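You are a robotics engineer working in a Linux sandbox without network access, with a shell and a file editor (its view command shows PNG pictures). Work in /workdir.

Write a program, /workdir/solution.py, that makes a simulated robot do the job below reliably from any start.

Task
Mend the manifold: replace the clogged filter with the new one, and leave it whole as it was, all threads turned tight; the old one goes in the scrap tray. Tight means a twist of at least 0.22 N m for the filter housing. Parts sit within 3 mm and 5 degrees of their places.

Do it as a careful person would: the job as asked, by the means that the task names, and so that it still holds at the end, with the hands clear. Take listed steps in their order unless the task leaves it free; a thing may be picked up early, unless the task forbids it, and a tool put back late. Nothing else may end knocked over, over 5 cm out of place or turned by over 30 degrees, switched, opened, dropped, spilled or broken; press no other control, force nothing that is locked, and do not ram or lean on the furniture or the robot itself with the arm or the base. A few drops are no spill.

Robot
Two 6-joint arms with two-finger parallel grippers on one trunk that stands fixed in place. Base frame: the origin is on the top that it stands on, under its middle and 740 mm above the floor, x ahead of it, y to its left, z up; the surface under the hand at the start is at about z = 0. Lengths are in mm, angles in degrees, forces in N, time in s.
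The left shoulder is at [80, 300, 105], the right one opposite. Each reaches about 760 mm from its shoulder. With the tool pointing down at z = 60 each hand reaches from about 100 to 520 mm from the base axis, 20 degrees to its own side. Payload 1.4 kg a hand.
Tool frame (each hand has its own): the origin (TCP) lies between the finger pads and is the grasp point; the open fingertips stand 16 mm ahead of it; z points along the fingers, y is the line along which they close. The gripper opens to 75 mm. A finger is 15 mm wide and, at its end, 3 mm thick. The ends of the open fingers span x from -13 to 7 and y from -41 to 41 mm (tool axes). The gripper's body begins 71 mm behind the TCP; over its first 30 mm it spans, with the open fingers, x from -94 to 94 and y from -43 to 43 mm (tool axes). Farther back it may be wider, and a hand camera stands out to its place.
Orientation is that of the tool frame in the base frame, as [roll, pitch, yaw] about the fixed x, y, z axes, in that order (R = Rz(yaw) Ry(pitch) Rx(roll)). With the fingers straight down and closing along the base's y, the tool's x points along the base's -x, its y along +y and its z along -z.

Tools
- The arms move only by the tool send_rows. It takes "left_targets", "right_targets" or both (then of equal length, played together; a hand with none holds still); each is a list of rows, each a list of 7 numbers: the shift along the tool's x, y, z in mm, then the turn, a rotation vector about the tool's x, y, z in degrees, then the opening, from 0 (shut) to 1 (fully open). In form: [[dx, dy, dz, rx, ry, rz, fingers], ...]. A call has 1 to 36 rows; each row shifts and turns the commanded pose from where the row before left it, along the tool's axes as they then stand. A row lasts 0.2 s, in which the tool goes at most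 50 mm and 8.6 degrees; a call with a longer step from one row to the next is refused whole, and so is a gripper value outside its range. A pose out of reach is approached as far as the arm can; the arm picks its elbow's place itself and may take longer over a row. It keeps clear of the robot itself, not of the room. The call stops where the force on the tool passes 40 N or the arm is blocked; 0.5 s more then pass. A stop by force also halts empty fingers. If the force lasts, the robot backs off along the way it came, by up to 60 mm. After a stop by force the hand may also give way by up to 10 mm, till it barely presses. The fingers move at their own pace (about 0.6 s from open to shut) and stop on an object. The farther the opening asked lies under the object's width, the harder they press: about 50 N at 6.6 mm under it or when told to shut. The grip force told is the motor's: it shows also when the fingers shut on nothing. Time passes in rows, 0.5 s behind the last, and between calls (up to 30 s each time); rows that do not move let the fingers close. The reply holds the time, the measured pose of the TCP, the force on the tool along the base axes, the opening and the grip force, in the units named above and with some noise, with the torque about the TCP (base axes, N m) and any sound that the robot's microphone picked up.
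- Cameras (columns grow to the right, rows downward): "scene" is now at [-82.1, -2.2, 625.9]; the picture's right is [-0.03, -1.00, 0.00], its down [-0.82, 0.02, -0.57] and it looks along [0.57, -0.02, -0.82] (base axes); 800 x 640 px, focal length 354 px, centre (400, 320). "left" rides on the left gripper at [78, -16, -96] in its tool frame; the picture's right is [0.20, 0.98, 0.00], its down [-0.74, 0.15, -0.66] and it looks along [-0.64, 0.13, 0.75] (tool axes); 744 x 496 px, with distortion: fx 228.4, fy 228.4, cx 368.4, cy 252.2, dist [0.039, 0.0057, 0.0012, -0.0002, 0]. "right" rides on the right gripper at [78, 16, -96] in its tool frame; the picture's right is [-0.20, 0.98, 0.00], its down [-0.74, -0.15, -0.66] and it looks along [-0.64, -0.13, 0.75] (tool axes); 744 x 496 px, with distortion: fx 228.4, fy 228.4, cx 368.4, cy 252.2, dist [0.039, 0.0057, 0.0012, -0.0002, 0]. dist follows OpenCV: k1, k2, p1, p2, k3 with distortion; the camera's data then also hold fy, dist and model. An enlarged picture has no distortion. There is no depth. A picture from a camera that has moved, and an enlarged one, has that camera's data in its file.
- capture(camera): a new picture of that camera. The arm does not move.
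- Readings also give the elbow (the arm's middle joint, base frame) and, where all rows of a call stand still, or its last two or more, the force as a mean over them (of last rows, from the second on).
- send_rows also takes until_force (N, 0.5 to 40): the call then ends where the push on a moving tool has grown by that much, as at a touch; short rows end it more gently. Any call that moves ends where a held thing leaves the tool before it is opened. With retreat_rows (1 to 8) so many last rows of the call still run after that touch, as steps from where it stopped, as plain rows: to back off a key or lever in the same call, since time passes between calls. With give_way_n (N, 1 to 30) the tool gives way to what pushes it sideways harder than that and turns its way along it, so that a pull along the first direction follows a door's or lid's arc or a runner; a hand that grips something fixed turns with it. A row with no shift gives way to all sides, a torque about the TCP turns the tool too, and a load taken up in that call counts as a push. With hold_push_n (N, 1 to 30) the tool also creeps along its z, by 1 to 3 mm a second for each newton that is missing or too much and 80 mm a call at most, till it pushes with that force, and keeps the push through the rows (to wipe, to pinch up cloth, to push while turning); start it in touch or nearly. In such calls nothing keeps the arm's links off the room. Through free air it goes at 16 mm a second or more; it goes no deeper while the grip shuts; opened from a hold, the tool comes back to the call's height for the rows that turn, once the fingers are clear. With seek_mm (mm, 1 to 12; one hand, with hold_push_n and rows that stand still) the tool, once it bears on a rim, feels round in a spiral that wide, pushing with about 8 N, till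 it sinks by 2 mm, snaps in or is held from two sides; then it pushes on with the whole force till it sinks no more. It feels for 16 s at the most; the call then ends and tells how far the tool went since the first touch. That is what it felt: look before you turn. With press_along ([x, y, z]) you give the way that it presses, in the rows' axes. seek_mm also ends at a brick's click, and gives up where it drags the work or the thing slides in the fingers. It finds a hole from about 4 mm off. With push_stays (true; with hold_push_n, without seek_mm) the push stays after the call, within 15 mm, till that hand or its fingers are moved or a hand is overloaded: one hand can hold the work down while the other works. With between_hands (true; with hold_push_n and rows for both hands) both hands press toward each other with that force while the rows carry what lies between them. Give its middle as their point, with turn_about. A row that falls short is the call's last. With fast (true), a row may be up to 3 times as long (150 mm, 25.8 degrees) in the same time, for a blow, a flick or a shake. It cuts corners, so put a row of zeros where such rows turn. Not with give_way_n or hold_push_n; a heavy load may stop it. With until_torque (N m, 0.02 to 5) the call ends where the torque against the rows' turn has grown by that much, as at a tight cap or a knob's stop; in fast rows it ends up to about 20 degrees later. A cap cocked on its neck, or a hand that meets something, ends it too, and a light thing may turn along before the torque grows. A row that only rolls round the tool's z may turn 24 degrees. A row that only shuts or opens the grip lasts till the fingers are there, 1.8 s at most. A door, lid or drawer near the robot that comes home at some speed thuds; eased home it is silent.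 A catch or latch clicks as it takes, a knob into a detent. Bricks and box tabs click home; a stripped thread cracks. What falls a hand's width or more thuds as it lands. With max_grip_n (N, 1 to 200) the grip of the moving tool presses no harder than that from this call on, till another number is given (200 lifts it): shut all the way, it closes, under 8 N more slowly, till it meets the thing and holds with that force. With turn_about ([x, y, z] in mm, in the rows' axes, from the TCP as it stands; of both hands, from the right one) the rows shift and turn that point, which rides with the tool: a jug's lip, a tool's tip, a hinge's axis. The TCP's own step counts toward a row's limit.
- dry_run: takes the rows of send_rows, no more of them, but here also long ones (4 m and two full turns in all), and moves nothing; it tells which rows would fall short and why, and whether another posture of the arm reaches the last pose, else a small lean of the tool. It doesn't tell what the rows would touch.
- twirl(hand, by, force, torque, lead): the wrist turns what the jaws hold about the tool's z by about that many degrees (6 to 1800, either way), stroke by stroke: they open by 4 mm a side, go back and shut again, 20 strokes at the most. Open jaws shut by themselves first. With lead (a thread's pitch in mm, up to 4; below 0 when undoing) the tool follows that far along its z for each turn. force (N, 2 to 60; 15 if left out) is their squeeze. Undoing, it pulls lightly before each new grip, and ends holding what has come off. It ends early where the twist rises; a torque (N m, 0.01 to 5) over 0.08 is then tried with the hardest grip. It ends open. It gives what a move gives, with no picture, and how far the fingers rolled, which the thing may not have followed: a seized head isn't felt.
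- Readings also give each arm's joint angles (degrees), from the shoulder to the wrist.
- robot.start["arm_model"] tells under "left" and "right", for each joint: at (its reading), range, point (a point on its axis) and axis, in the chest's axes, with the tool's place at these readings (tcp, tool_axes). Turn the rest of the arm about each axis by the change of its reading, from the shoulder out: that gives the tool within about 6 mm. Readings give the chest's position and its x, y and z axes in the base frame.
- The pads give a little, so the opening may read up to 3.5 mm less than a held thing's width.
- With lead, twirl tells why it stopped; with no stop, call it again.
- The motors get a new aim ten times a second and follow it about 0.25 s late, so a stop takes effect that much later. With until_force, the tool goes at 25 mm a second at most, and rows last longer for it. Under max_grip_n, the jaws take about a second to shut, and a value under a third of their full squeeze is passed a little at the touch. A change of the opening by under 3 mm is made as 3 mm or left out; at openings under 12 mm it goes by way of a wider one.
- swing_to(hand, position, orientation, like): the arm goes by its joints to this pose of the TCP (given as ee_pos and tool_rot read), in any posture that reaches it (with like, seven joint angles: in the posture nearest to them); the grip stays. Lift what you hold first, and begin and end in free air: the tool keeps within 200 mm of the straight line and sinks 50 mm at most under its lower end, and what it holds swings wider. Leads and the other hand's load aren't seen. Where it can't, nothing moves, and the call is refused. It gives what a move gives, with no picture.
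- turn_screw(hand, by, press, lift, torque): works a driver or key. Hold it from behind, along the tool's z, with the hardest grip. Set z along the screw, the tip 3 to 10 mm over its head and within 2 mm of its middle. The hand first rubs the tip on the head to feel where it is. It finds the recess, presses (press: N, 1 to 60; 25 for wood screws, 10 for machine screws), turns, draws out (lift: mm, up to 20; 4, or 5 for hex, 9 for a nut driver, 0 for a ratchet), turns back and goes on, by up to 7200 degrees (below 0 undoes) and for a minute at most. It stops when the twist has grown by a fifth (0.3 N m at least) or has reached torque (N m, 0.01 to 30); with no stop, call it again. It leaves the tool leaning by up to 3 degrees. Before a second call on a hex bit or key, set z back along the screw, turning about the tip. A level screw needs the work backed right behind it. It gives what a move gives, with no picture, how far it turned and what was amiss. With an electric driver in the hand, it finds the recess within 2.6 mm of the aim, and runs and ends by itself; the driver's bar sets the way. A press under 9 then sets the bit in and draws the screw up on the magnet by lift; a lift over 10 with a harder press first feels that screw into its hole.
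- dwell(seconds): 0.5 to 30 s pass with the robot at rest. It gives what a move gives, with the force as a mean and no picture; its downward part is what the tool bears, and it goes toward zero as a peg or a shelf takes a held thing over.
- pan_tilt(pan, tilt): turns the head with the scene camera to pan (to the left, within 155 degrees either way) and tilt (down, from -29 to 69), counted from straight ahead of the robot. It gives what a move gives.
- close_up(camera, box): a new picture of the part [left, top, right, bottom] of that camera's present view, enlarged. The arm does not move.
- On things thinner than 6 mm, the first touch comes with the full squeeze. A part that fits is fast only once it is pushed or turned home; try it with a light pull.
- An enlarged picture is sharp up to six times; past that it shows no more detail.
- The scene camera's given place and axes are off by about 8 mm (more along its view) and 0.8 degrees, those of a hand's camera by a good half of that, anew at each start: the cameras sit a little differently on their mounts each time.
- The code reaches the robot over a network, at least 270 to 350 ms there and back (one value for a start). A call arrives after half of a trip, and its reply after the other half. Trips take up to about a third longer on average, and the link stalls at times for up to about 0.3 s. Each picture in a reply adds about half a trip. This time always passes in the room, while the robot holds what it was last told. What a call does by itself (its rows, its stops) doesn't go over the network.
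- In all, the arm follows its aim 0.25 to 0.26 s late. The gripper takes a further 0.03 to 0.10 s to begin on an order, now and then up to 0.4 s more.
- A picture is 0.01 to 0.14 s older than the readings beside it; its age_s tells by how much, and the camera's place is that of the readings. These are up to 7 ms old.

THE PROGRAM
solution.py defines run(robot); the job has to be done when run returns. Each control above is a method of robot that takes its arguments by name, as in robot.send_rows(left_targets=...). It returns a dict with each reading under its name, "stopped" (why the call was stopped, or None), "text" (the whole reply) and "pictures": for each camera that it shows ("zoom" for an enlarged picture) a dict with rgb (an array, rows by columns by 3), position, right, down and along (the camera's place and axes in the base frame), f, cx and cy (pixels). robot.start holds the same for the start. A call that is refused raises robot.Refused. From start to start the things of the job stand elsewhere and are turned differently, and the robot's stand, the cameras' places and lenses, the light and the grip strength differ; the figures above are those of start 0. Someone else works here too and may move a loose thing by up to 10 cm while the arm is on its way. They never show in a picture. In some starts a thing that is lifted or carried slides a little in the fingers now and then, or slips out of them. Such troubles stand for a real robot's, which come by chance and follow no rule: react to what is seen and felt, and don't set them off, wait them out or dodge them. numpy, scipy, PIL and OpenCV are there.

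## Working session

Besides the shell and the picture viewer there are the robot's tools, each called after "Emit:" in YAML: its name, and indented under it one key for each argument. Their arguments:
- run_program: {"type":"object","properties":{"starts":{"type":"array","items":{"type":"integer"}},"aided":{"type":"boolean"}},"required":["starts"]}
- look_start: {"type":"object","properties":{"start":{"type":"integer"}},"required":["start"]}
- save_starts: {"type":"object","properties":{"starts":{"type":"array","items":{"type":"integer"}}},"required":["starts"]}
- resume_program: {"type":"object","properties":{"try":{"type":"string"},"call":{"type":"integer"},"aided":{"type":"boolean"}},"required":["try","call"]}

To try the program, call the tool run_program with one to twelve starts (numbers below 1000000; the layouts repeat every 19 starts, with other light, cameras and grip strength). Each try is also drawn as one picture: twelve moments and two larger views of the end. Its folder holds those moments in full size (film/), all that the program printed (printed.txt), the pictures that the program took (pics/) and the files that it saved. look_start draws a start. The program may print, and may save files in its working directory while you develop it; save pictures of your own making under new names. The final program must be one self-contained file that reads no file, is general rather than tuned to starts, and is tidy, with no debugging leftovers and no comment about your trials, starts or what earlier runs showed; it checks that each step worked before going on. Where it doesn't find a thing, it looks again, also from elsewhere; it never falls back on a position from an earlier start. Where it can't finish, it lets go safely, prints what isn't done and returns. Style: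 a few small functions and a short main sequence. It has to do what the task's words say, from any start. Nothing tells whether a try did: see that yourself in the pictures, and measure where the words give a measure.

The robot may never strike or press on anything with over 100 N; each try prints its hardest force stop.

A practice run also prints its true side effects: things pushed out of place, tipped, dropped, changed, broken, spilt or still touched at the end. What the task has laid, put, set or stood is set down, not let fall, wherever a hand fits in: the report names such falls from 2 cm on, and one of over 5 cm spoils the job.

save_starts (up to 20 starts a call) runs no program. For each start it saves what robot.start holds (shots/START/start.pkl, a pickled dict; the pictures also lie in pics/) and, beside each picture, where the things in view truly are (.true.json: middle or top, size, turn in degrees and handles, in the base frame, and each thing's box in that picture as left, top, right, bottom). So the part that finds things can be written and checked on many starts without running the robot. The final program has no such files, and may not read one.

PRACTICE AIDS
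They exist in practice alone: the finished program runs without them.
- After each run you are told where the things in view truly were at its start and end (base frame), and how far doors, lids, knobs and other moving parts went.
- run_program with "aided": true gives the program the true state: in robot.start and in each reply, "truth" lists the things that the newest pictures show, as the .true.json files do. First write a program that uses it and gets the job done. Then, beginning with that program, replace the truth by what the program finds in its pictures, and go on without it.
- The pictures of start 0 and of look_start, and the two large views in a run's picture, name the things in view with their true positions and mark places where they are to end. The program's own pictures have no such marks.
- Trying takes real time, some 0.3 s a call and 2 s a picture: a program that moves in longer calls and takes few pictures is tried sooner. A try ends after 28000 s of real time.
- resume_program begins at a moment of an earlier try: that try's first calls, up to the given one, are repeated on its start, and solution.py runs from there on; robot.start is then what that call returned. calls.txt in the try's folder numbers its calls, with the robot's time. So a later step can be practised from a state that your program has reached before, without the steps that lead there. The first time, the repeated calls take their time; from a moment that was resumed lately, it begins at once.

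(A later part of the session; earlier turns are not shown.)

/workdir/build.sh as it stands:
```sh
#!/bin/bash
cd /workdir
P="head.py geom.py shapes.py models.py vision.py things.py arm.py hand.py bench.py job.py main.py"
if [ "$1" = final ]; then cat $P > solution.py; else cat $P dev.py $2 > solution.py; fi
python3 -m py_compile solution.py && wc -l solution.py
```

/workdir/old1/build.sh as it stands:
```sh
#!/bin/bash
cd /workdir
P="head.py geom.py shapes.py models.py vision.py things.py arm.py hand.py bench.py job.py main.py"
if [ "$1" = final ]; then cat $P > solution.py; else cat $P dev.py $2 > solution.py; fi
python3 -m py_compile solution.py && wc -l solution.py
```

```bash
cd /workdir && cat main.py dev.py inj.py; cat lg.sh mis.sh sub.py; ls runs | tail -20
```

```text
# ---------------------------------------------------------------- the job


def fetch(bench, part, goal):
    """Takes a part so that it can go to a goal: gives the hand and the part's pose there, or None if no grip fits."""
    found = plan(bench, part, goal)
    if found:
        hand, G, T = found
        if not hand.held:
            take(bench, hand, part, G)
        return hand, T


def set_aside(bench, part):
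    """Puts a part on a free place of the table, as nearly upright as a grip allows."""
    for lean in part.leans:
        found = fetch(bench, part, lambda hand: (bench.free_spots(part, hand), {lean, -lean}, 50, bench.solids(part)))
        if found:
            return set_down(bench, *found)
    if part not in bench.loose():
        raise Stuck(f"there is no way to set the {part.name} aside")
    drag(bench, part)


def scrap(bench, part):
    floor = bench.tray.pose[:3, 3] + 4 * UP
    for lean in (60, 45, 30):
        found = fetch(bench, part, lambda hand: ([floor], (lean, -lean), 70, bench.solids(part, bench.tray)))
        if found:
            return set_down(bench, *found, into=bench.tray)
    set_aside(bench, part)


def put_on(bench, part):
    manifold, rise = bench.manifold, part.stops[0] - part.seat
    solids = bench.solids(part, manifold) + placed(BODY, manifold.pose)
    found = part.upright() and fetch(bench, part, lambda hand: ([manifold.seat(part)[:3, 3]], (0,), rise + 15, solids))
    if not found:
        return set_aside(bench, part)
    hand, T = found
    bench.go_over(hand, hand.highest(nudged(T @ inv(hand.grip), hand.offset + rise * UP), 25))
    M, _ = sight(bench, hand, nudged(manifold.pose, hand.offset), 35)
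    M = insert(bench, hand, M, pose(turn=rotvec(inv(manifold.pose) @ T)))
    hand.open(part.width + 30)
    check_seat(bench, hand, part, M)


def tighten(bench, housing):
    housing.pose = bench.manifold.seat(housing)
    hand, planned = best_grip(bench, housing)
    G = close_in(bench, hand, housing, planned)
    screw_on(hand, housing, G)
    hand.open()
    check_seat(bench, hand, housing, G @ inv(planned) @ bench.manifold.pose)


def next_step(bench):
    """What is to be done next and with which part, or None."""
    stack, whole = bench.manifold.stack, [bench.new, bench.stopper, bench.housing]
    for hand in bench.hands:
        if hand.held:
            return scrap if hand.held is bench.old else set_aside, hand.held
    if stack and (bench.old in stack[:-1] or stack[-1].askew):
        return set_aside, stack[-1]
    if not bench.scrapped:
        return scrap, bench.old
    if stack != whole:
        return put_on, whole[len(stack)]
    return None if bench.housing.tight else (tighten, bench.housing)


def mend(bench):
    for _ in range(25):
        part = bench.unsure
        try:
            bench.survey()
            todo = next_step(bench)
            if not todo:
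                return
            step, part = todo
            step(bench, part)
        except (Mishap, bench.robot.Refused) as why:
            print(f"Looking again: {why}.")
            bench.unsure = part
    raise Stuck("too much went wrong")


def give_up(bench, why):
    """Sets down what the hands hold, takes them away, and tells what is left to do."""
    trouble, stack = (Stuck, Mishap, bench.robot.Refused), bench.manifold.stack
    for hand in bench.hands:
        with suppress(*trouble):
            if hand.held and hand.held not in stack:
                set_aside(bench, hand.held)
        with suppress(*trouble):
            if hand.held and hand.lower(300):
                hand.open()
    with suppress(*trouble):
        bench.clear_hands()
    left = ["scrapping the old filter"] * (not bench.scrapped)
    left += [f"putting on the {part.name}" for part in (bench.new, bench.stopper, bench.housing)
             if part not in stack or bench.old in stack]
    print(f"Stopped, as {why}. Not done: {', '.join(left + ['tightening the housing'])}.")


def run(robot):
    bench = Bench(robot)
    try:
        bench.get_ready()
        mend(bench)
        print("The manifold is mended.")
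    except (Stuck, Mishap, robot.Refused) as why:
        give_up(bench, why)


# ================================================================ development wrapper (not in the final file)
import pickle as _pk, traceback as _tb, inspect as _in, time as _tm
np.set_printoptions(precision=1, suppress=True, linewidth=220)
_F = open('log.txt', 'w'); _N = [0, 0.]; _TR = {}; _FITS = []; _RESUME = None; _LAST = ['']
def LOG(*a): print(f'[{_N[0]:3d} {_N[1]:5.1f}]', *a, file=_F, flush=True)
def _who():
    f, out = _in.currentframe(), []
    while f:
        n = f.f_code.co_name
        if f.f_code.co_filename == LOG.__code__.co_filename and not n.startswith(('_', '<')) and n not in ('run', 'mend', 'finish', 'follow', 'move', 'call', 'fit', 'fetch', 'rise'): out.append(n)
        f = f.f_back
    return '/'.join(out[::-1][-3:])
class _Robot:
    def __init__(s, r): s.r, s.start, s.Refused = r, _RESUME['start'] if _RESUME else r.start, r.Refused
    def __getattr__(s, name):
        def call(**kw):
            _N[0] += 1
            r = getattr(s.r, name)(**kw); _N[1] = r.get('time', _N[1])
            if 'truth' in r and r['pictures']:
                _TR.update({x['name']: x for x in r['truth']})
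                t = ' '.join(f"{k.split()[0][:3]}{k.split()[-1][:3]}{[int(c) for c in x['centre']]}y{x['yaw']:.0f}t{x.get('tilt', 0)}" for k, x in _TR.items() if 'centre' in x and 'yaw' in x and 'laser' not in k).replace(', ', ',').split()
                if set(t) - set(_LAST): LOG('   T', *[x for x in t if x not in _LAST]); _LAST[:] = t
            return r
        return call
_finish = Hand.finish
def _fin(s, r):
    s.read(r); known = ('left_', 'right_', 'time', 'chest', 'head', 'right joints', 'left joints'); aim = s.aim
    extra = [l for l in r['text'].split('\n') if l and not l.startswith(known)]
    LOG(_who(), s.side[0], s.pose[:3, 3], 'e', (s.pose - aim)[:3, 3], rotvec(s.pose @ inv(aim)), 'F', np.array(r[s.side + '_force']), 'M', str((np.array(r[s.side + '_moment']) * 100).astype(int)), 'w', s.width, r[s.side + '_finger_force'], extra or '')
    return _finish(s, r)
Hand.finish = _fin
_fit = fit; _D = [0]
def fit(view, model, guesses, doubt, lean=5., covers=()):
    _D[0] += 1
    try: q, T = _fit(view, model, guesses, doubt, lean, covers)
    finally: _D[0] -= 1
    if _D[0] == 0:
        c = middle(model); c = np.array([0, 0, 130.]) if len(model) > 9 else c
        name = {1: 'tray', 3: 'housing', 4: 'fing', 5: 'stopper' if model[0][1] == ORANGE else 'filter'}.get(len(model), 'mani')
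        LOG('   fit', _who(), name, f'q={q:.2f} d={doubt}', apply(T, c), 'moved', apply(T, c) - apply(guesses[0], c), 'axis', T[:3, 2] * 57.3)
        if not _FITS or _FITS[-1][0] != _N[0]: cv2.imwrite(f'v{_N[0]:03d}.jpg', view.rgb.astype(np.uint8)[..., ::-1].copy(), [cv2.IMWRITE_JPEG_QUALITY, 96])
        _FITS.append((_N[0], _who(), {k: v for k, v in vars(view).items() if k not in ('rgb', 'smooth')}, model, guesses, doubt, lean, list(covers), q, T))
    return q, T
_seated = seated
def seated(part, P, *a): ok = _seated(part, P, *a); LOG('   seated', part.name, ok, P[:3, 3] - part.seat * UP, P[:2, 2] * 57.3); return ok
_plan = plan
def plan(bench, part, goal):
    t = _tm.process_time(); r = _plan(bench, part, goal)
    d = lambda h, G: f'{G[:3, 3]} z{G[:3, 2] * 57.3} x{G[:3, 0] * 57.3} m{h.margin(G):.0f}'
    LOG('   plan', part.name, f'{_tm.process_time() - t:.1f}s', r and (r[0].side, r[1] is not None and d(r[0], r[1]), r[1] is not None and d(r[0], r[2] @ inv(squared(inv(r[1]) @ part.pose)))))
    return r
_THINGS = ('housing', 'stopper', 'old', 'new', 'manifold', 'tray')
_survey = Bench.survey
def _sv(b):
    nm = lambda x: next((k for k in _THINGS if getattr(b, k) is x), None)
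    st = {k: v for k, v in b.robot.start.items() if k not in ('truth', 'pictures', 'text')}
    st['pictures'] = {c: {**p, 'rgb': np.zeros(p['rgb'].shape, np.uint8)} for c, p in b.robot.start['pictures'].items() if c != 'scene'}
    import zlib
    S = dict(start=st, n=_N[0], unsure=nm(b.unsure), scrapped=b.scrapped, stack=[nm(p) for p in b.manifold.stack], held=[nm(h.held) for h in b.hands],
             things={k: {a: v for a, v in vars(getattr(b, k)).items() if a in ('pose', 'askew', 'slack', 'tight') or (a == 'seat' and k == 'housing')} for k in _THINGS},
             hands=[{a: getattr(h, a) for a in ('aim', 'pose', 'opening', 'grip', 'lens_shift', 'lens_quality', 'offset', 'width', 'snags', 'overreached')} for h in b.hands])
    open(f'state{_N[0]:03d}.z', 'wb').write(zlib.compress(_pk.dumps(S))); LOG('== survey', S['stack'], 'unsure', S['unsure'], 'held', S['held'])
    _survey(b)
Bench.survey = _sv
_ready = Bench.get_ready
def _rd(b):
    S = _RESUME
    if not S: return _ready(b)
    g = lambda k: k and getattr(b, k)
    for k, d in S['things'].items(): vars(g(k)).update(d)
    for h, d, k in zip(b.hands, S['hands'], S['held']): vars(h).update(d); h.held = g(k)
    b.manifold.carry([g(k) for k in S['stack']]); b.unsure, b.scrapped = g(S['unsure']), S['scrapped']; _N[0] = S['n']
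Bench.get_ready = _rd
_print = print; _MIS = []; _MAXMIS = 5
def print(*a, **k):
    if 'file' not in k:
        LOG('!!', *a); _MIS.append(a)
        if len(_MIS) > _MAXMIS or _MIS.count(a) > 2: _print(*a, **k); raise RuntimeError('dev abort')
    _print(*a, **k)
_run = run
def run(robot):
    try: _run(_Robot(robot))
    except Exception as e: LOG(_tb.format_exc()); print('EXC', repr(e), 'at call', _N)
    finally: _pk.dump(_FITS, open('fits.pkl', 'wb'))

# ---- dev: let parts fall on purpose
import zlib as _z
_MAXMIS = 8; _INJ = {}; _CARRY = {}; _ROWS = [None]
_take = take
def take(bench, hand, part, G):
    if not _INJ:
        rng = np.random.default_rng(_z.crc32(bench.robot.start['pictures']['left']['rgb'].tobytes()) + _SEED)
        for n in rng.choice(list(_ODDS), _COUNT, replace=False, p=np.array(list(_ODDS.values())) / sum(_ODDS.values())):
            _INJ[str(n)] = (int(rng.integers(2)) if n in ('housing', 'stopper') else 0, int(rng.integers(4, 26)))
        LOG('   inject', _INJ)
    k = _CARRY[part.name] = _CARRY.get(part.name, -1) + 1
    _ROWS[0] = _INJ[part.name][1] if _INJ.get(part.name, (-1,))[0] == k else None
    return _take(bench, hand, part, G)
_follow = Hand.follow
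def _fol(s, poses, **o):
    w = _who()
    if s.held and _ROWS[0] is not None and ('travel' in w or 'take/reach' in w):
        if len(poses) >= _ROWS[0]:
            n, _ROWS[0] = _ROWS[0], None
            _follow(s, poses[:n]); LOG('   DROP', s.held.name, 'from', s.pose[:3, 3])
            s.robot.send_rows(**{s.side + '_targets': [[0, 0, 0, 0, 0, 0, (s.width + 9) / 75]] * 3})
            _follow(s, [s.aim] * 4)
            return _follow(s, poses[n:] or [s.aim], **o)
        _ROWS[0] -= len(poses)
    return _follow(s, poses, **o)
Hand.follow = _fol
_SEED = 1; _COUNT = 1; _ODDS = {'housing': 3, 'stopper': 3, 'old filter': 1, 'new filter': 1.5}
#!/bin/bash
# lg.sh RUN START from to  : compact log
f=$(ls -d /workdir/runs/$(printf %03d $1)_start$2)/log.txt
awk -v a=${3:-0} -v b=${4:-99999} '{ if (match($0,/^\[ *[0-9]+/)) {n=substr($0,2,RLENGTH-1)+0} if (n>=a && n<=b) print }' $f | sed -E 's/  +/ /g; s/\[ /[/g; s/ \]/]/g' | cut -c1-${W:-200}
#!/bin/bash
# mis.sh RUN START [count] [context]: the lines before each mishap
W=${W:-330} ./lg.sh $1 $2 | grep -v -E "\] T |fit survey" | grep -B${4:-2} -m${3:-3} '!!' | sed -E 's/ w [0-9.]+ [0-9.]+ / /'
def sub(f,a,b):
    s=open(f).read()
    if s.count(a)!=1: return print('FAILED',f,s.count(a),a[:70])
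    open(f,'w').write(s.replace(a,b))
def between(f,a,b,new):
    s=open(f).read(); i=s.find(a); j=s.find(b,i) if b else len(s)
    if i<0 or j<0: return print('FAILED',f,i,j,a[:50])
    open(f,'w').write(s[:i]+new+s[j:])
032_start104
032_start105
032_start106
032_start107
032_start108
032_start109
032_start110
032_start111
033_start114
033_start115
033_start116
033_start117
033_start118
033_start119
033_start120
033_start121
033_start122
033_start123
033_start124
033_start130
```

```bash
cd /workdir && ./build.sh dev && df -h /workdir | tail -1 && nproc
```

```text
1316 solution.py
/dev/vda        252G  3.7G   78G   5% /
2
```

Emit:
run_program:
  starts: [133,152,141,149,134,135,136,137,138,139,140,142]
  aided: true

```text
start 133: the program ran to its end; ended at 825 s after 501 calls; force stops 0; side effects: none; picture: runs/034_start133/film.png
truly, at the start (base frame, mm): sprayer manifold middle [260.0, -93.0, 61.0], turned -114.0 degrees; new filter middle [286.0, -231.0, 44.0], turned -134.0 degrees; filter housing middle [260.0, -93.0, 104.0], turned -114.0 degrees; scrap tray inside top [282.0, 189.0, 4.0], turned -62.0 degrees; sprayer leaflet middle [503.0, -183.0, 133.0], turned -88.0 degrees; sprayer parts board middle [262.0, -326.0, 12.0], turned -80.0 degrees; scrap tray middle [282.0, 189.0, 15.0], turned -62.0 degrees
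truly, at the end (base frame, mm): sprayer manifold middle [260.0, -93.0, 61.0], turned -114.0 degrees; filter housing middle [260.0, -93.0, 104.0], turned -140.0 degrees; clogged filter middle [281.0, 198.0, 17.0], turned 147.0 degrees; scrap tray inside top [282.0, 189.0, 4.0], turned -62.0 degrees; sprayer parts board middle [262.0, -326.0, 12.0], turned -80.0 degrees; scrap tray middle [282.0, 189.0, 15.0], turned -62.0 degrees; sprayer leaflet middle [503.0, -183.0, 133.0], turned -88.0 degrees
The manifold is mended.

start 152: the program ran to its end; ended at 810 s after 484 calls; force stops 0; side effects: none; picture: runs/034_start152/film.png
truly, at the start (base frame, mm): sprayer manifold middle [260.0, -93.0, 61.0], turned -114.0 degrees; new filter middle [286.0, -231.0, 44.0], turned -134.0 degrees; filter housing middle [260.0, -93.0, 104.0], turned -114.0 degrees; scrap tray inside top [282.0, 189.0, 4.0], turned -62.0 degrees; sprayer leaflet middle [502.0, -183.0, 133.0], turned -88.0 degrees; sprayer parts board middle [262.0, -326.0, 12.0], turned -80.0 degrees; scrap tray middle [282.0, 189.0, 15.0], turned -62.0 degrees
truly, at the end (base frame, mm): sprayer manifold middle [260.0, -93.0, 61.0], turned -114.0 degrees; filter housing middle [260.0, -93.0, 104.0], turned -132.0 degrees; clogged filter middle [279.0, 178.0, 17.0], turned -10.0 degrees; scrap tray inside top [282.0, 189.0, 4.0], turned -62.0 degrees; sprayer parts board middle [262.0, -326.0, 12.0], turned -80.0 degrees; scrap tray middle [282.0, 189.0, 15.0], turned -62.0 degrees; sprayer leaflet middle [502.0, -183.0, 133.0], turned -88.0 degrees
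The manifold is mended.

start 141: the program ran to its end; ended at 1058 s after 617 calls; force stops 0; side effects: none; picture: runs/034_start141/film.png
truly, at the start (base frame, mm): sprayer manifold middle [188.0, -11.0, 61.0], turned -114.0 degrees; new filter middle [425.0, -247.0, 13.0], turned -94.0 degrees; filter housing middle [188.0, -11.0, 104.0], turned -114.0 degrees; scrap tray inside top [374.0, 225.0, 4.0], turned -68.0 degrees; scrap tray middle [374.0, 225.0, 15.0], turned -68.0 degrees; sprayer parts board middle [279.0, -285.0, 12.0], turned -93.0 degrees; sprayer leaflet middle [587.0, 4.0, 133.0], turned -93.0 degrees
truly, at the end (base frame, mm): sprayer manifold middle [186.0, -7.0, 61.0], turned -111.0 degrees; filter housing middle [186.0, -7.0, 104.0], turned -147.0 degrees; clogged filter middle [384.0, 221.0, 17.0], turned -3.0 degrees; scrap tray inside top [379.0, 224.0, 4.0], turned -69.0 degrees; sprayer parts board middle [278.0, -279.0, 12.0], turned -92.0 degrees; scrap tray middle [379.0, 224.0, 15.0], turned -69.0 degrees
The manifold is mended.

start 149: the program ran to its end; ended at 972 s after 592 calls; force stops 0; side effects: none; picture: runs/034_start149/film.png
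truly, at the start (base frame, mm): sprayer manifold middle [273.0, 22.0, 61.0], turned -73.0 degrees; new filter middle [372.0, -220.0, 13.0], turned -82.0 degrees; filter housing middle [273.0, 22.0, 104.0], turned -73.0 degrees; scrap tray inside top [244.0, 232.0, 4.0], turned -110.0 degrees; sprayer parts board middle [241.0, -273.0, 12.0], turned -84.0 degrees; scrap tray middle [244.0, 232.0, 15.0], turned -110.0 degrees; sprayer leaflet middle [523.0, 125.0, 133.0], turned -83.0 degrees
truly, at the end (base frame, mm): sprayer manifold middle [273.0, 22.0, 61.0], turned -73.0 degrees; filter housing middle [273.0, 22.0, 104.0], turned -50.0 degrees; clogged filter middle [249.0, 222.0, 17.0], turned -7.0 degrees; scrap tray inside top [244.0, 232.0, 4.0], turned -110.0 degrees; sprayer parts board middle [240.0, -273.0, 12.0], turned -84.0 degrees; scrap tray middle [244.0, 232.0, 15.0], turned -110.0 degrees; laser level switch middle [320.0, -820.0, 147.0], turned to -10.0 degrees (shut -10.0, open 10.0); laser level middle [320.0, -820.0, 95.0], turned 90.0 degrees; sprayer leaflet middle [523.0, 125.0, 133.0], turned -83.0 degrees
truly, parts that move: laser level switch turns from -10 (shut) to 10 (open) degrees: -10 at the start, -10 to -10 on the way, -10 at the end; pendulum lock turns from -10 (shut) to 10 (open) degrees: -10 at the start, -10 to -10 on the way, -10 at the end
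The manifold is mended.

start 134: the program ran to its end; ended at 906 s after 515 calls; force stops 0; side effects: none; picture: runs/034_start134/film.png
truly, at the start (base frame, mm): sprayer manifold middle [285.0, 37.0, 61.0], turned -78.0 degrees; new filter middle [287.0, -186.0, 44.0], turned 151.0 degrees; filter housing middle [285.0, 37.0, 104.0], turned -78.0 degrees; scrap tray inside top [259.0, 319.0, 4.0], turned -61.0 degrees; sprayer parts board middle [273.0, -275.0, 12.0], turned -79.0 degrees; scrap tray middle [259.0, 319.0, 15.0], turned -61.0 degrees; sprayer leaflet middle [526.0, -34.0, 133.0], turned -89.0 degrees
truly, at the end (base frame, mm): sprayer manifold middle [281.0, 39.0, 61.0], turned -75.0 degrees; filter housing middle [281.0, 39.0, 104.0], turned -76.0 degrees; clogged filter middle [257.0, 308.0, 17.0], turned 13.0 degrees; scrap tray inside top [259.0, 319.0, 4.0], turned -61.0 degrees; scrap tray middle [259.0, 319.0, 15.0], turned -61.0 degrees; sprayer parts board middle [273.0, -275.0, 12.0], turned -79.0 degrees; laser level switch middle [320.0, -820.0, 147.0], turned to -10.0 degrees (shut -10.0, open 10.0); laser level middle [320.0, -820.0, 95.0], turned 90.0 degrees
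truly, parts that move: laser level switch turns from -10 (shut) to 10 (open) degrees: -10 at the start, -10 to -10 on the way, -10 at the end; pendulum lock turns from -10 (shut) to 10 (open) degrees: -10 at the start, -10 to -10 on the way, -10 at the end
Looking again: the stopper is not where it was.
The manifold is mended.

start 135: the program ran to its end; ended at 847 s after 507 calls; force stops 0; side effects: none; picture: runs/034_start135/film.png
truly, at the start (base frame, mm): sprayer manifold middle [337.0, 93.0, 61.0], turned -149.0 degrees; new filter middle [290.0, -265.0, 44.0], turned -154.0 degrees; filter housing middle [337.0, 93.0, 104.0], turned -149.0 degrees; scrap tray inside top [310.0, 329.0, 4.0], turned -66.0 degrees; scrap tray middle [310.0, 329.0, 15.0], turned -66.0 degrees; sprayer parts board middle [272.0, -213.0, 12.0], turned -105.0 degrees; sprayer leaflet middle [573.0, 110.0, 133.0], turned -96.0 degrees
truly, at the end (base frame, mm): sprayer manifold middle [336.0, 93.0, 61.0], turned -149.0 degrees; filter housing middle [336.0, 93.0, 104.0], turned 170.0 degrees; clogged filter middle [323.0, 329.0, 17.0], turned 22.0 degrees; scrap tray inside top [310.0, 329.0, 4.0], turned -66.0 degrees; scrap tray middle [310.0, 329.0, 15.0], turned -66.0 degrees; sprayer parts board middle [272.0, -213.0, 12.0], turned -105.0 degrees; laser level switch middle [370.0, -770.0, 147.0], turned to -10.0 degrees (shut -10.0, open 10.0); laser level middle [370.0, -770.0, 95.0], turned 90.0 degrees
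truly, parts that move: pendulum lock turns from -10 (shut) to 10 (open) degrees: -10 at the start, -10 to -10 on the way, -10 at the end; laser level switch turns from -10 (shut) to 10 (open) degrees: -10 at the start, -10 to -10 on the way, -10 at the end
The manifold is mended.

start 136: the program ran to its end; ended at 923 s after 515 calls; force stops 0; side effects: none; picture: runs/034_start136/film.png
truly, at the start (base frame, mm): sprayer manifold middle [326.0, -27.0, 61.0], turned -81.0 degrees; new filter middle [336.0, -238.0, 44.0], turned 118.0 degrees; filter housing middle [326.0, -27.0, 104.0], turned -81.0 degrees; scrap tray inside top [274.0, 265.0, 4.0], turned -79.0 degrees; sprayer parts board middle [318.0, -305.0, 12.0], turned -103.0 degrees; scrap tray middle [274.0, 265.0, 15.0], turned -79.0 degrees; sprayer leaflet middle [581.0, -23.0, 133.0], turned -83.0 degrees
truly, at the end (base frame, mm): sprayer manifold middle [326.0, -27.0, 61.0], turned -81.0 degrees; filter housing middle [326.0, -27.0, 104.0], turned -77.0 degrees; clogged filter middle [267.0, 255.0, 17.0], turned -3.0 degrees; scrap tray inside top [274.0, 265.0, 4.0], turned -79.0 degrees; sprayer parts board middle [318.0, -305.0, 12.0], turned -103.0 degrees; scrap tray middle [274.0, 265.0, 15.0], turned -79.0 degrees; laser level switch middle [370.0, -870.0, 147.0], turned to -10.0 degrees (shut -10.0, open 10.0)
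truly, parts that move: laser level switch turns from -10 (shut) to 10 (open) degrees: -10 at the start, -10 to -10 on the way, -10 at the end
The manifold is mended.

start 137: the program ran to its end; ended at 1052 s after 338 calls; force stops 0; side effects: none; picture: runs/034_start137/film.png
truly, at the start (base frame, mm): sprayer manifold middle [270.0, 34.0, 61.0], turned -94.0 degrees; new filter middle [234.0, -292.0, 44.0], turned 39.0 degrees; filter housing middle [270.0, 34.0, 104.0], turned -94.0 degrees; scrap tray inside top [254.0, 243.0, 4.0], turned -102.0 degrees; sprayer parts board middle [267.0, -320.0, 12.0], turned -74.0 degrees; scrap tray middle [254.0, 243.0, 15.0], turned -102.0 degrees; sprayer leaflet middle [477.0, 36.0, 133.0], turned -91.0 degrees
truly, at the end (base frame, mm): sprayer manifold middle [267.0, 36.0, 61.0], turned -92.0 degrees; new filter middle [126.0, -307.0, 13.0], turned 164.0 degrees; filter stopper middle [347.0, 434.0, 11.0], turned -51.0 degrees; filter housing middle [217.0, -118.0, 52.0], turned -110.0 degrees; clogged filter middle [251.0, 232.0, 17.0], turned -9.0 degrees; scrap tray inside top [254.0, 243.0, 4.0], turned -102.0 degrees; sprayer parts board middle [267.0, -320.0, 12.0], turned -74.0 degrees; scrap tray middle [254.0, 243.0, 15.0], turned -102.0 degrees; laser level switch middle [270.0, -870.0, 147.0], turned to -10.0 degrees (shut -10.0, open 10.0); laser level middle [270.0, -870.0, 95.0], turned 90.0 degrees
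truly, parts that move: pendulum lock turns from -10 (shut) to 10 (open) degrees: -10 at the start, -10 to -10 on the way, -10 at the end; laser level switch turns from -10 (shut) to 10 (open) degrees: -10 at the start, -10 to -10 on the way, -10 at the end
Looking again: the new filter slipped out of the fingers.
Looking again: the new filter slipped out of the fingers.
Stopped, as the new filter is out of reach. Not done: putting on the new filter, putting on the stopper, putting on the housing, tightening the housing.

start 138: the program ran to its end; ended at 873 s after 499 calls; force stops 0; side effects: none; picture: runs/034_start138/film.png
truly, at the start (base frame, mm): sprayer manifold middle [154.0, -64.0, 61.0], turned -65.0 degrees; new filter middle [293.0, -298.0, 44.0], turned 149.0 degrees; filter housing middle [154.0, -64.0, 104.0], turned -65.0 degrees; scrap tray inside top [260.0, 144.0, 4.0], turned -82.0 degrees; sprayer parts board middle [295.0, -353.0, 12.0], turned -97.0 degrees; scrap tray middle [260.0, 144.0, 15.0], turned -82.0 degrees; sprayer leaflet middle [494.0, 22.0, 133.0], turned -87.0 degrees
truly, at the end (base frame, mm): sprayer manifold middle [154.0, -65.0, 61.0], turned -65.0 degrees; filter housing middle [154.0, -65.0, 104.0], turned -68.0 degrees; clogged filter middle [271.0, 141.0, 17.0], turned -45.0 degrees; scrap tray inside top [260.0, 144.0, 4.0], turned -82.0 degrees; sprayer parts board middle [295.0, -353.0, 12.0], turned -97.0 degrees; scrap tray middle [260.0, 144.0, 15.0], turned -82.0 degrees
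The manifold is mended.

start 139: the program ran to its end; ended at 911 s after 534 calls; force stops 0; side effects: none; picture: runs/034_start139/film.png
truly, at the start (base frame, mm): sprayer manifold middle [315.0, 9.0, 61.0], turned -133.0 degrees; new filter middle [296.0, -256.0, 44.0], turned 159.0 degrees; filter housing middle [315.0, 9.0, 104.0], turned -133.0 degrees; scrap tray inside top [378.0, 243.0, 4.0], turned -95.0 degrees; scrap tray middle [378.0, 243.0, 15.0], turned -95.0 degrees; sprayer parts board middle [308.0, -266.0, 12.0], turned -126.0 degrees; sprayer leaflet middle [587.0, -104.0, 133.0], turned -92.0 degrees
truly, at the end (base frame, mm): sprayer manifold middle [315.0, 9.0, 61.0], turned -133.0 degrees; filter housing middle [315.0, 9.0, 104.0], turned -128.0 degrees; clogged filter middle [379.0, 254.0, 17.0], turned 164.0 degrees; scrap tray inside top [378.0, 243.0, 4.0], turned -95.0 degrees; sprayer parts board middle [308.0, -266.0, 12.0], turned -126.0 degrees; scrap tray middle [378.0, 243.0, 15.0], turned -95.0 degrees
The manifold is mended.

start 140: the program ran to its end; ended at 926 s after 494 calls; force stops 0; side effects: none; picture: runs/034_start140/film.png
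truly, at the start (base frame, mm): sprayer manifold middle [187.0, 30.0, 61.0], turned -106.0 degrees; new filter middle [267.0, -147.0, 44.0], turned -99.0 degrees; filter housing middle [187.0, 30.0, 104.0], turned -106.0 degrees; scrap tray inside top [243.0, 359.0, 4.0], turned -95.0 degrees; scrap tray middle [243.0, 359.0, 15.0], turned -95.0 degrees; sprayer parts board middle [255.0, -215.0, 12.0], turned -72.0 degrees; sprayer leaflet middle [517.0, 56.0, 133.0], turned -96.0 degrees
truly, at the end (base frame, mm): sprayer manifold middle [185.0, 31.0, 61.0], turned -105.0 degrees; filter housing middle [185.0, 31.0, 104.0], turned -73.0 degrees; clogged filter middle [247.0, 350.0, 17.0], turned 23.0 degrees; scrap tray inside top [243.0, 359.0, 4.0], turned -95.0 degrees; scrap tray middle [243.0, 359.0, 15.0], turned -95.0 degrees; sprayer parts board middle [255.0, -215.0, 12.0], turned -72.0 degrees; laser level switch middle [320.0, -770.0, 147.0], turned to -10.0 degrees (shut -10.0, open 10.0); laser level middle [320.0, -770.0, 95.0], turned 90.0 degrees
truly, parts that move: laser level switch turns from -10 (shut) to 10 (open) degrees: -10 at the start, -10 to -10 on the way, -10 at the end
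The manifold is mended.

start 142: the program ran to its end; ended at 806 s after 471 calls; force stops 0; side effects: none; picture: runs/034_start142/film.png
truly, at the start (base frame, mm): sprayer manifold middle [256.0, 39.0, 61.0], turned -62.0 degrees; new filter middle [392.0, -229.0, 44.0], turned 159.0 degrees; filter housing middle [256.0, 39.0, 104.0], turned -62.0 degrees; scrap tray inside top [327.0, 295.0, 4.0], turned -83.0 degrees; scrap tray middle [327.0, 295.0, 15.0], turned -83.0 degrees; sprayer parts board middle [316.0, -211.0, 12.0], turned -89.0 degrees; sprayer leaflet middle [558.0, 64.0, 133.0], turned -93.0 degrees
truly, at the end (base frame, mm): sprayer manifold middle [250.0, 39.0, 61.0], turned -59.0 degrees; filter housing middle [250.0, 39.0, 104.0], turned -46.0 degrees; clogged filter middle [329.0, 301.0, 17.0], turned 171.0 degrees; scrap tray inside top [327.0, 295.0, 4.0], turned -83.0 degrees; scrap tray middle [327.0, 295.0, 15.0], turned -83.0 degrees; sprayer parts board middle [316.0, -211.0, 12.0], turned -89.0 degrees; laser level switch middle [370.0, -770.0, 147.0], turned to -10.0 degrees (shut -10.0, open 10.0); laser level middle [370.0, -770.0, 95.0], turned 90.0 degrees
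truly, parts that move: laser level switch turns from -10 (shut) to 10 (open) degrees: -10 at the start, -10 to -10 on the way, -10 at the end
The manifold is mended.
```

```bash
cd /workdir; cp solution.py data/sol034.py; W=260 ./lg.sh 34 137 | grep -n -E "!!|== survey|plan" ; ./mis.sh 34 137 3 14 | cut -c1-250
```

```text
8:[6 8.5] == survey ['old', 'stopper', 'housing'] unsure None held [None, None]
15:[14 43.0] plan housing 3.2s ('left', '[270.9 49.2 122.] z[18.4 -21.9 -49.6] x[-31.9 38. -28.6] m29', '[215.5 -98.4 71.] z[8.9 -27.2 -49.6] x[-15.3 47.2 -28.6] m40')
131:[127 287.7] == survey ['old', 'stopper'] unsure None held [None, None]
139:[134 295.4] plan stopper 3.2s ('left', '[263.1 54.3 154.8] z[18.4 -21.9 -49.6] x[-31.9 38. -28.6] m35', '[333.8 440.9 28.8] z[28.4 -4. -49.6] x[-49.1 6.9 -28.6] m12')
184:[173 362.7] == survey ['old'] unsure None held [None, None]
193:[181 366.2] plan old filter 1.4s ('left', '[264.6 52.8 124.3] z[18.4 -21.9 -49.6] x[-31.9 38. -28.6] m28', '[258.4 276.3 48.] z[-5. -28.2 -49.6] x[-8.6 -48.9 28.7] m13')
226:[211 419.9] == survey [] unsure None held [None, None]
237:[221 424.7] plan new filter 1.0s ('right', '[238.8 -280.5 59.3] z[0. 28.6 -49.6] x[-0. -49.6 -28.6] m8', '[266.3 46. 124.3] z[16. 23.8 -49.6] x[-27.7 -41.1 -28.6] m40')
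254:[236 463.6] !! Looking again: the new filter slipped out of the fingers.
255:[236 463.6] == survey [] unsure new held [None, None]
265:[244 468.7] plan new filter 0.8s ('right', '[243.8 -296.7 59.3] z[5. 28.2 -49.6] x[-8.6 -48.9 -28.6] m7', '[266.3 46. 124.3] z[16. 23.8 -49.6] x[-27.7 -41.1 -28.6] m40')
284:[261 503.0] !! Looking again: the new filter slipped out of the fingers.
285:[261 503.0] == survey [] unsure new held [None, None]
354:[337 1031.9] plan new filter 0.7s None
355:[337 1031.9] plan new filter 0.8s None
357:[338 1051.6] !! Stopped, as the new filter is out of reach. Not done: putting on the new filter, putting on the stopper, putting on the housing, tightening the housing.
[223 445.3] close_in/go_over/travel r [238.6 -283.4 120.4] e [-0.3 -2.9 2.4] [-0.5 0.3 -0.5] F [-0.2 -0.5 -0.1] M [-4 4 -2] 
[224 446.6] take/close_in/open r [238. -283.3 119.3] e [-0.9 -2.8 1.3] [-0.4 0.3 -0.4] F [0.9 -0.1 0.7] M [-2 1 0] 
[225 446.6] fit take/close_in/see filter q=0.97 d=35 [235.7 -287.1 43.5] moved [-3.1 -10.8 8.5] axis [0.2 0.7 57.3]
[226 448.9] take/close_in/reach r [235.8 -287. 102.7] e [-0.4 1.6 3.6] [0.1 -0.1 0.] F [0.1 -0.1 1.3] M [0 1 -3] 
[227 450.1] take/close_in/reach r [236.4 -291. 100.2] e [0.1 1.7 3.3] [0.3 -0.2 0.2] F [-1.8 1.4 -0.8] M [4 4 -3] 
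[228 450.1] fit take/close_in/see filter q=0.96 d=12 [234.6 -288. 43.8] moved [-1.1 -0.9 0.3] axis [0.4 0.7 57.3]
[229 452.3] take/close_in/reach r [236.2 -291.7 68.8] e [1.7 2.5 4.2] [0.3 -0.2 0.] F [0.6 1. 2.1] M [2 0 -3] 
[230 452.3] fit take/close_in/see filter q=0.94 d=6 [234.8 -288.1 44.1] moved [0.2 -0.2 0.4] axis [0.4 0.5 57.3]
[231 454.1] take/close_in/reach r [234.9 -292.1 67.6] e [1.7 3.2 3.4] [0.2 0. -0.] F [0.2 1.2 0.8] M [5 3 -5] 
[232 457.3] put_on/take/shut_on r [234.6 -294. 65.6] e [1.4 1.3 1.4] [0.1 -0.2 0.2] F [0.3 -0.2 1.8] M [-5 0 0] 
[233 459.0] put_on/take/reach r [234. -292.3 99.7] e [0.2 1.1 -2.3] [0.1 0.5 0.3] F [-0.1 0.6 0.] M [1 1 -1] 
[234 459.0] fit take/see_held/see filter q=0.89 d=5 [234.2 -286. 77.6] moved [0.4 2.3 1.3] axis [0.8 0.7 57.3]
[235 461.0] put_on/go_over/travel r [233.8 -292. 106.3] e [0. 1.4 -2.6] [0.1 0.5 0.3] F [-1. 0.2 -1.] M [1 -2 1] 
[236 463.6] put_on/go_over/travel r [254.1 -309.5 139.8] e [-11.1 -354.2 -72.4] [-9.2 8.1 1.5] F [0.6 -1.8 0.2] M [1 -3 -1] ['stopped in row 7 (right hand): the held thing left the tool; the commanded pose is now the measured one']
[236 463.6] !! Looking again: the new filter slipped out of the fingers.
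--
[248 482.8] fit take/close_in/see filter q=0.96 d=35 [242.4 -303.6 43.1] moved [-2.1 -11.1 8.1] axis [0.4 0.9 57.3]
[249 485.4] take/close_in/reach r [240.8 -305.5 101.3] e [0. 0.1 2.6] [-0.2 0.2 -0.1] F [-0.4 1.6 1.3] M [-2 5 -3] 
[250 485.4] fit take/close_in/see filter q=0.95 d=12 [241.6 -304.9 43.5] moved [-0.8 -1.3 0.4] axis [0.4 0.9 57.3]
[251 487.6] take/close_in/reach r [243.7 -309. 69.2] e [2.6 0.3 4.] [-0. -0.3 -0.1] F [0.4 0.6 1.] M [0 6 0] 
[252 488.6] take/close_in/reach r [240.1 -308.5 66.4] e [1.7 0.5 2.4] [0.2 0. 0.1] F [0.7 -0.1 0.6] M [6 -3 3] 
[253 488.6] fit take/close_in/see filter q=0.90 d=6 [241.9 -304.7 43.8] moved [0.3 0.3 0.3] axis [0.4 0.9 57.3]
[254 490.6] take/close_in/reach r [240.3 -309.4 65.9] e [1.2 -0.1 0.3] [0.1 -0.2 -0.4] F [-0.8 1.4 -0.4] M [0 0 0] 
[255 491.7] take/close_in/reach r [240. -307.6 66.2] e [-0.3 0.7 -1.8] [0.2 -0.1 -0.5] F [-1.7 0.8 -0.4] M [2 0 1] 
[256 493.0] take/close_in/reach r [241. -308.3 68.] e [-0.9 0.9 -2.] [0.3 0.1 -0.3] F [0.1 -0.2 -1.2] M [3 1 1] 
[257 496.2] put_on/take/shut_on r [241.3 -309.4 68.3] e [-0.6 -0.2 -1.7] [0.2 0.3 -0.2] F [-2. 1. -0.5] M [4 -3 0] 
[258 497.7] put_on/take/reach r [241.6 -308.4 102.2] e [-0.5 -0.1 -2.7] [0.2 0.6 0.2] F [-0.9 0. -0.3] M [-6 -3 5] 
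[259 497.7] fit take/see_held/see filter q=0.91 d=5 [242.6 -303.5 77.6] moved [0.1 1.3 -0.4] axis [0.6 0.9 57.3]
[260 499.8] put_on/go_over/travel r [242.3 -308.6 118.4] e [0.2 -0.4 -3.6] [0.2 0.5 0.2] F [-0.3 0.4 -0.4] M [2 -3 0] 
[261 503.0] put_on/go_over/travel r [279.8 -321.7 177.] e [13.8 -367.5 -37.7] [-7.4 6.4 -32.7] F [1. 0.5 0.5] M [0 5 -1] ['heard: thud', 'stopped in row 11 (right hand): the held thing left the tool; the commanded pose is now the measured one']
[261 503.0] !! Looking again: the new filter slipped out of the fingers.
[261 503.0] == survey [] unsure new held [None, None]
[262 504.4] survey/clear_hands/open r [280. -321.7 176.8] e [0.2 0. -0.2] [0. -0. -0.] F [-0.1 -1. 0.7] M [0 1 3] 
[263 507.1] clear_hands/go_over/travel r [260.6 -437.4 215.9] e [0. 3.1 -4.1] [0.8 1. 0.7] F [0.5 0.4 -1.] M [2 -2 7] 
[274 562.9] views/go_over/travel r [299.5 -259.3 205.9] e [-1.7 -1.8 0.9] [0.3 -0. 0.] F [-0.9 -1.3 -1.1] M [-1 -3 2] 
[287 662.9] views/go_over/travel r [217.3 -113.2 207.] e [-0.1 -0.9 2.] [0.3 0.2 0.1] F [0.9 0. 1.2] M [-4 0 2] 
[304 819.7] views/go_over/travel r [181.9 -510.6 206.6] e [-0.5 1.6 1.6] [-0.4 0.2 -0.2] F [0.5 1.3 -1.7] M [4 -1 -1] 
[315 883.1] go_over/go_over/travel r [259.8 -442. 221.5] e [-0.9 -1.5 1.5] [0.3 0.3 -0.4] F [0.3 -1. 1.2] M [3 4 -1] 
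[316 885.5] views/go_over/travel l [300.9 255.3 205.5] e [-0.3 -2.2 0.5] [-0.8 0.2 -0.5] F [-2.1 0.6 -2.3] M [-5 0 -7] 
[332 1031.9] views/go_over/travel l [218.7 113. 206.8] e [1.3 0.7 1.8] [-0.7 0.9 -0.1] F [-0.8 -0.3 0.4] M [0 2 0] 
[337 1031.9] plan new filter 0.7s None
[337 1031.9] plan new filter 0.8s None
[338 1051.6] clear_hands/go_over/travel l [257.2 439.9 218.1] e [-3.4 -0.7 -1.9] [-0.9 1. 0.5] F [1.7 0.9 2.2] M [-3 3 2] 
[338 1051.6] !! Stopped, as the new filter is out of reach. Not done: putting on the new filter, putting on the stopper, putting on the housing, tightening the housing.
```

View /workdir/runs/034_start137/film.png

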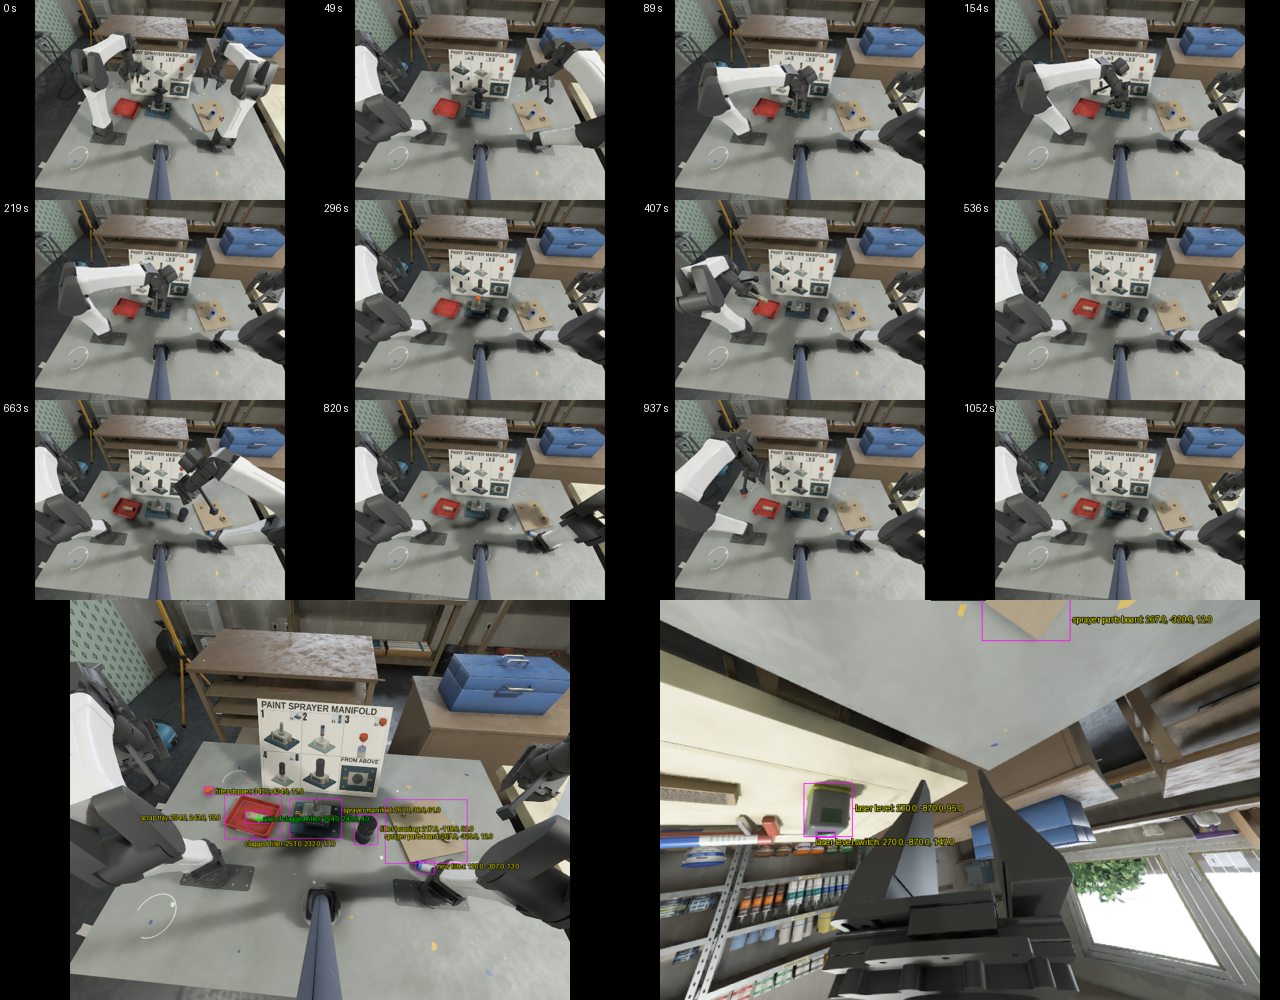

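```bash
cd /workdir && W=300 ./lg.sh 34 137 232 236 | grep -v fit | cut -c1-230; W=300 ./lg.sh 34 137 257 262 | grep -v fit | cut -c1-230; echo; for r in 026 027 028 032 034; do for d in runs/${r}_start*; do [ -f $d/log.txt ] && grep -H "slipped" $d/log.txt | cut -c1-120; done; done; echo; for s in 133 152 134 135 136 137 138 139; do echo $s $(grep -E "shut_on" runs/034_start$s/log.txt | grep -v regrip | sed -E 's/.* w ([0-9.]+) ([0-9.]+).*/\1:\2/' | tr '\n' ' '); done
```

```text
[232 457.3] put_on/take/shut_on r [234.6 -294. 65.6] e [1.4 1.3 1.4] [0.1 -0.2 0.2] F [0.3 -0.2 1.8] M [-5 0 0] w 25.6 16.4 
[233 459.0] put_on/take/reach r [234. -292.3 99.7] e [0.2 1.1 -2.3] [0.1 0.5 0.3] F [-0.1 0.6 0.] M [1 1 -1] w 25.6 16.7 
[234 459.0] T newfil[234,-291,77]y39t0
[235 461.0] put_on/go_over/travel r [233.8 -292. 106.3] e [0. 1.4 -2.6] [0.1 0.5 0.3] F [-1. 0.2 -1.] M [1 -2 1] w 25.6 16.2 
[236 463.6] put_on/go_over/travel r [254.1 -309.5 139.8] e [-11.1 -354.2 -72.4] [-9.2 8.1 1.5] F [0.6 -1.8 0.2] M [1 -3 -1] w 5.8 0.0 ['stopped in row 7 (right hand): the held thing left the tool; the commanded pose is now the mea
[236 463.6] !! Looking again: the new filter slipped out of the fingers.
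[236 463.6] == survey [] unsure new held [None, None]
[257 496.2] put_on/take/shut_on r [241.3 -309.4 68.3] e [-0.6 -0.2 -1.7] [0.2 0.3 -0.2] F [-2. 1. -0.5] M [4 -3 0] w 25.9 16.5 
[258 497.7] put_on/take/reach r [241.6 -308.4 102.2] e [-0.5 -0.1 -2.7] [0.2 0.6 0.2] F [-0.9 0. -0.3] M [-6 -3 5] w 25.9 16.6 
[259 497.7] T newfil[242,-309,78]y26t0
[260 499.8] put_on/go_over/travel r [242.3 -308.6 118.4] e [0.2 -0.4 -3.6] [0.2 0.5 0.2] F [-0.3 0.4 -0.4] M [2 -3 0] w 25.9 16.7 
[261 503.0] put_on/go_over/travel r [279.8 -321.7 177.] e [13.8 -367.5 -37.7] [-7.4 6.4 -32.7] F [1. 0.5 0.5] M [0 5 -1] w 10.9 0.1 ['heard: thud', 'stopped in row 11 (right hand): the held thing left the tool; the commanded pose 
[261 503.0] !! Looking again: the new filter slipped out of the fingers.
[261 503.0] == survey [] unsure new held [None, None]
[262 504.4] survey/clear_hands/open r [280. -321.7 176.8] e [0.2 0. -0.2] [0. -0. -0.] F [-0.1 -1. 0.7] M [0 1 3] w 37.1 0.0 

runs/027_start0/log.txt:[344 540.4] !! Looking again: the housing slipped out of the fingers.
runs/028_start34/log.txt:[363 549.5] !! Looking again: the housing slipped out of the fingers.
runs/032_start104/log.txt:[558 1031.3] !! Looking again: the housing slipped out of the fingers.
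runs/034_start137/log.txt:[236 463.6] !! Looking again: the new filter slipped out of the fingers.
runs/034_start137/log.txt:[261 503.0] !! Looking again: the new filter slipped out of the fingers.

133 25.7:17.6 25.7:17.7 25.7:17.0 25.7:19.5 48.9:49.8
152 24.9:19.3 26.0:18.4 25.7:18.1 24.6:16.3 48.2:49.9
134 25.0:17.9 25.8:17.9 25.3:19.2 24.8:17.2 47.9:52.2
135 25.4:16.5 25.6:16.0 25.4:15.8 24.7:16.9 48.6:54.0
136 24.8:16.2 25.9:16.8 25.9:16.7 25.2:16.5 47.7:57.1
137 25.0:16.8 25.3:16.7 25.6:16.4 25.9:16.5
138 25.1:16.6 25.3:16.8 25.6:16.2 25.1:18.5 48.3:59.5
139 25.0:16.6 25.6:16.6 25.6:16.1 25.2:16.6 48.8:58.9
```

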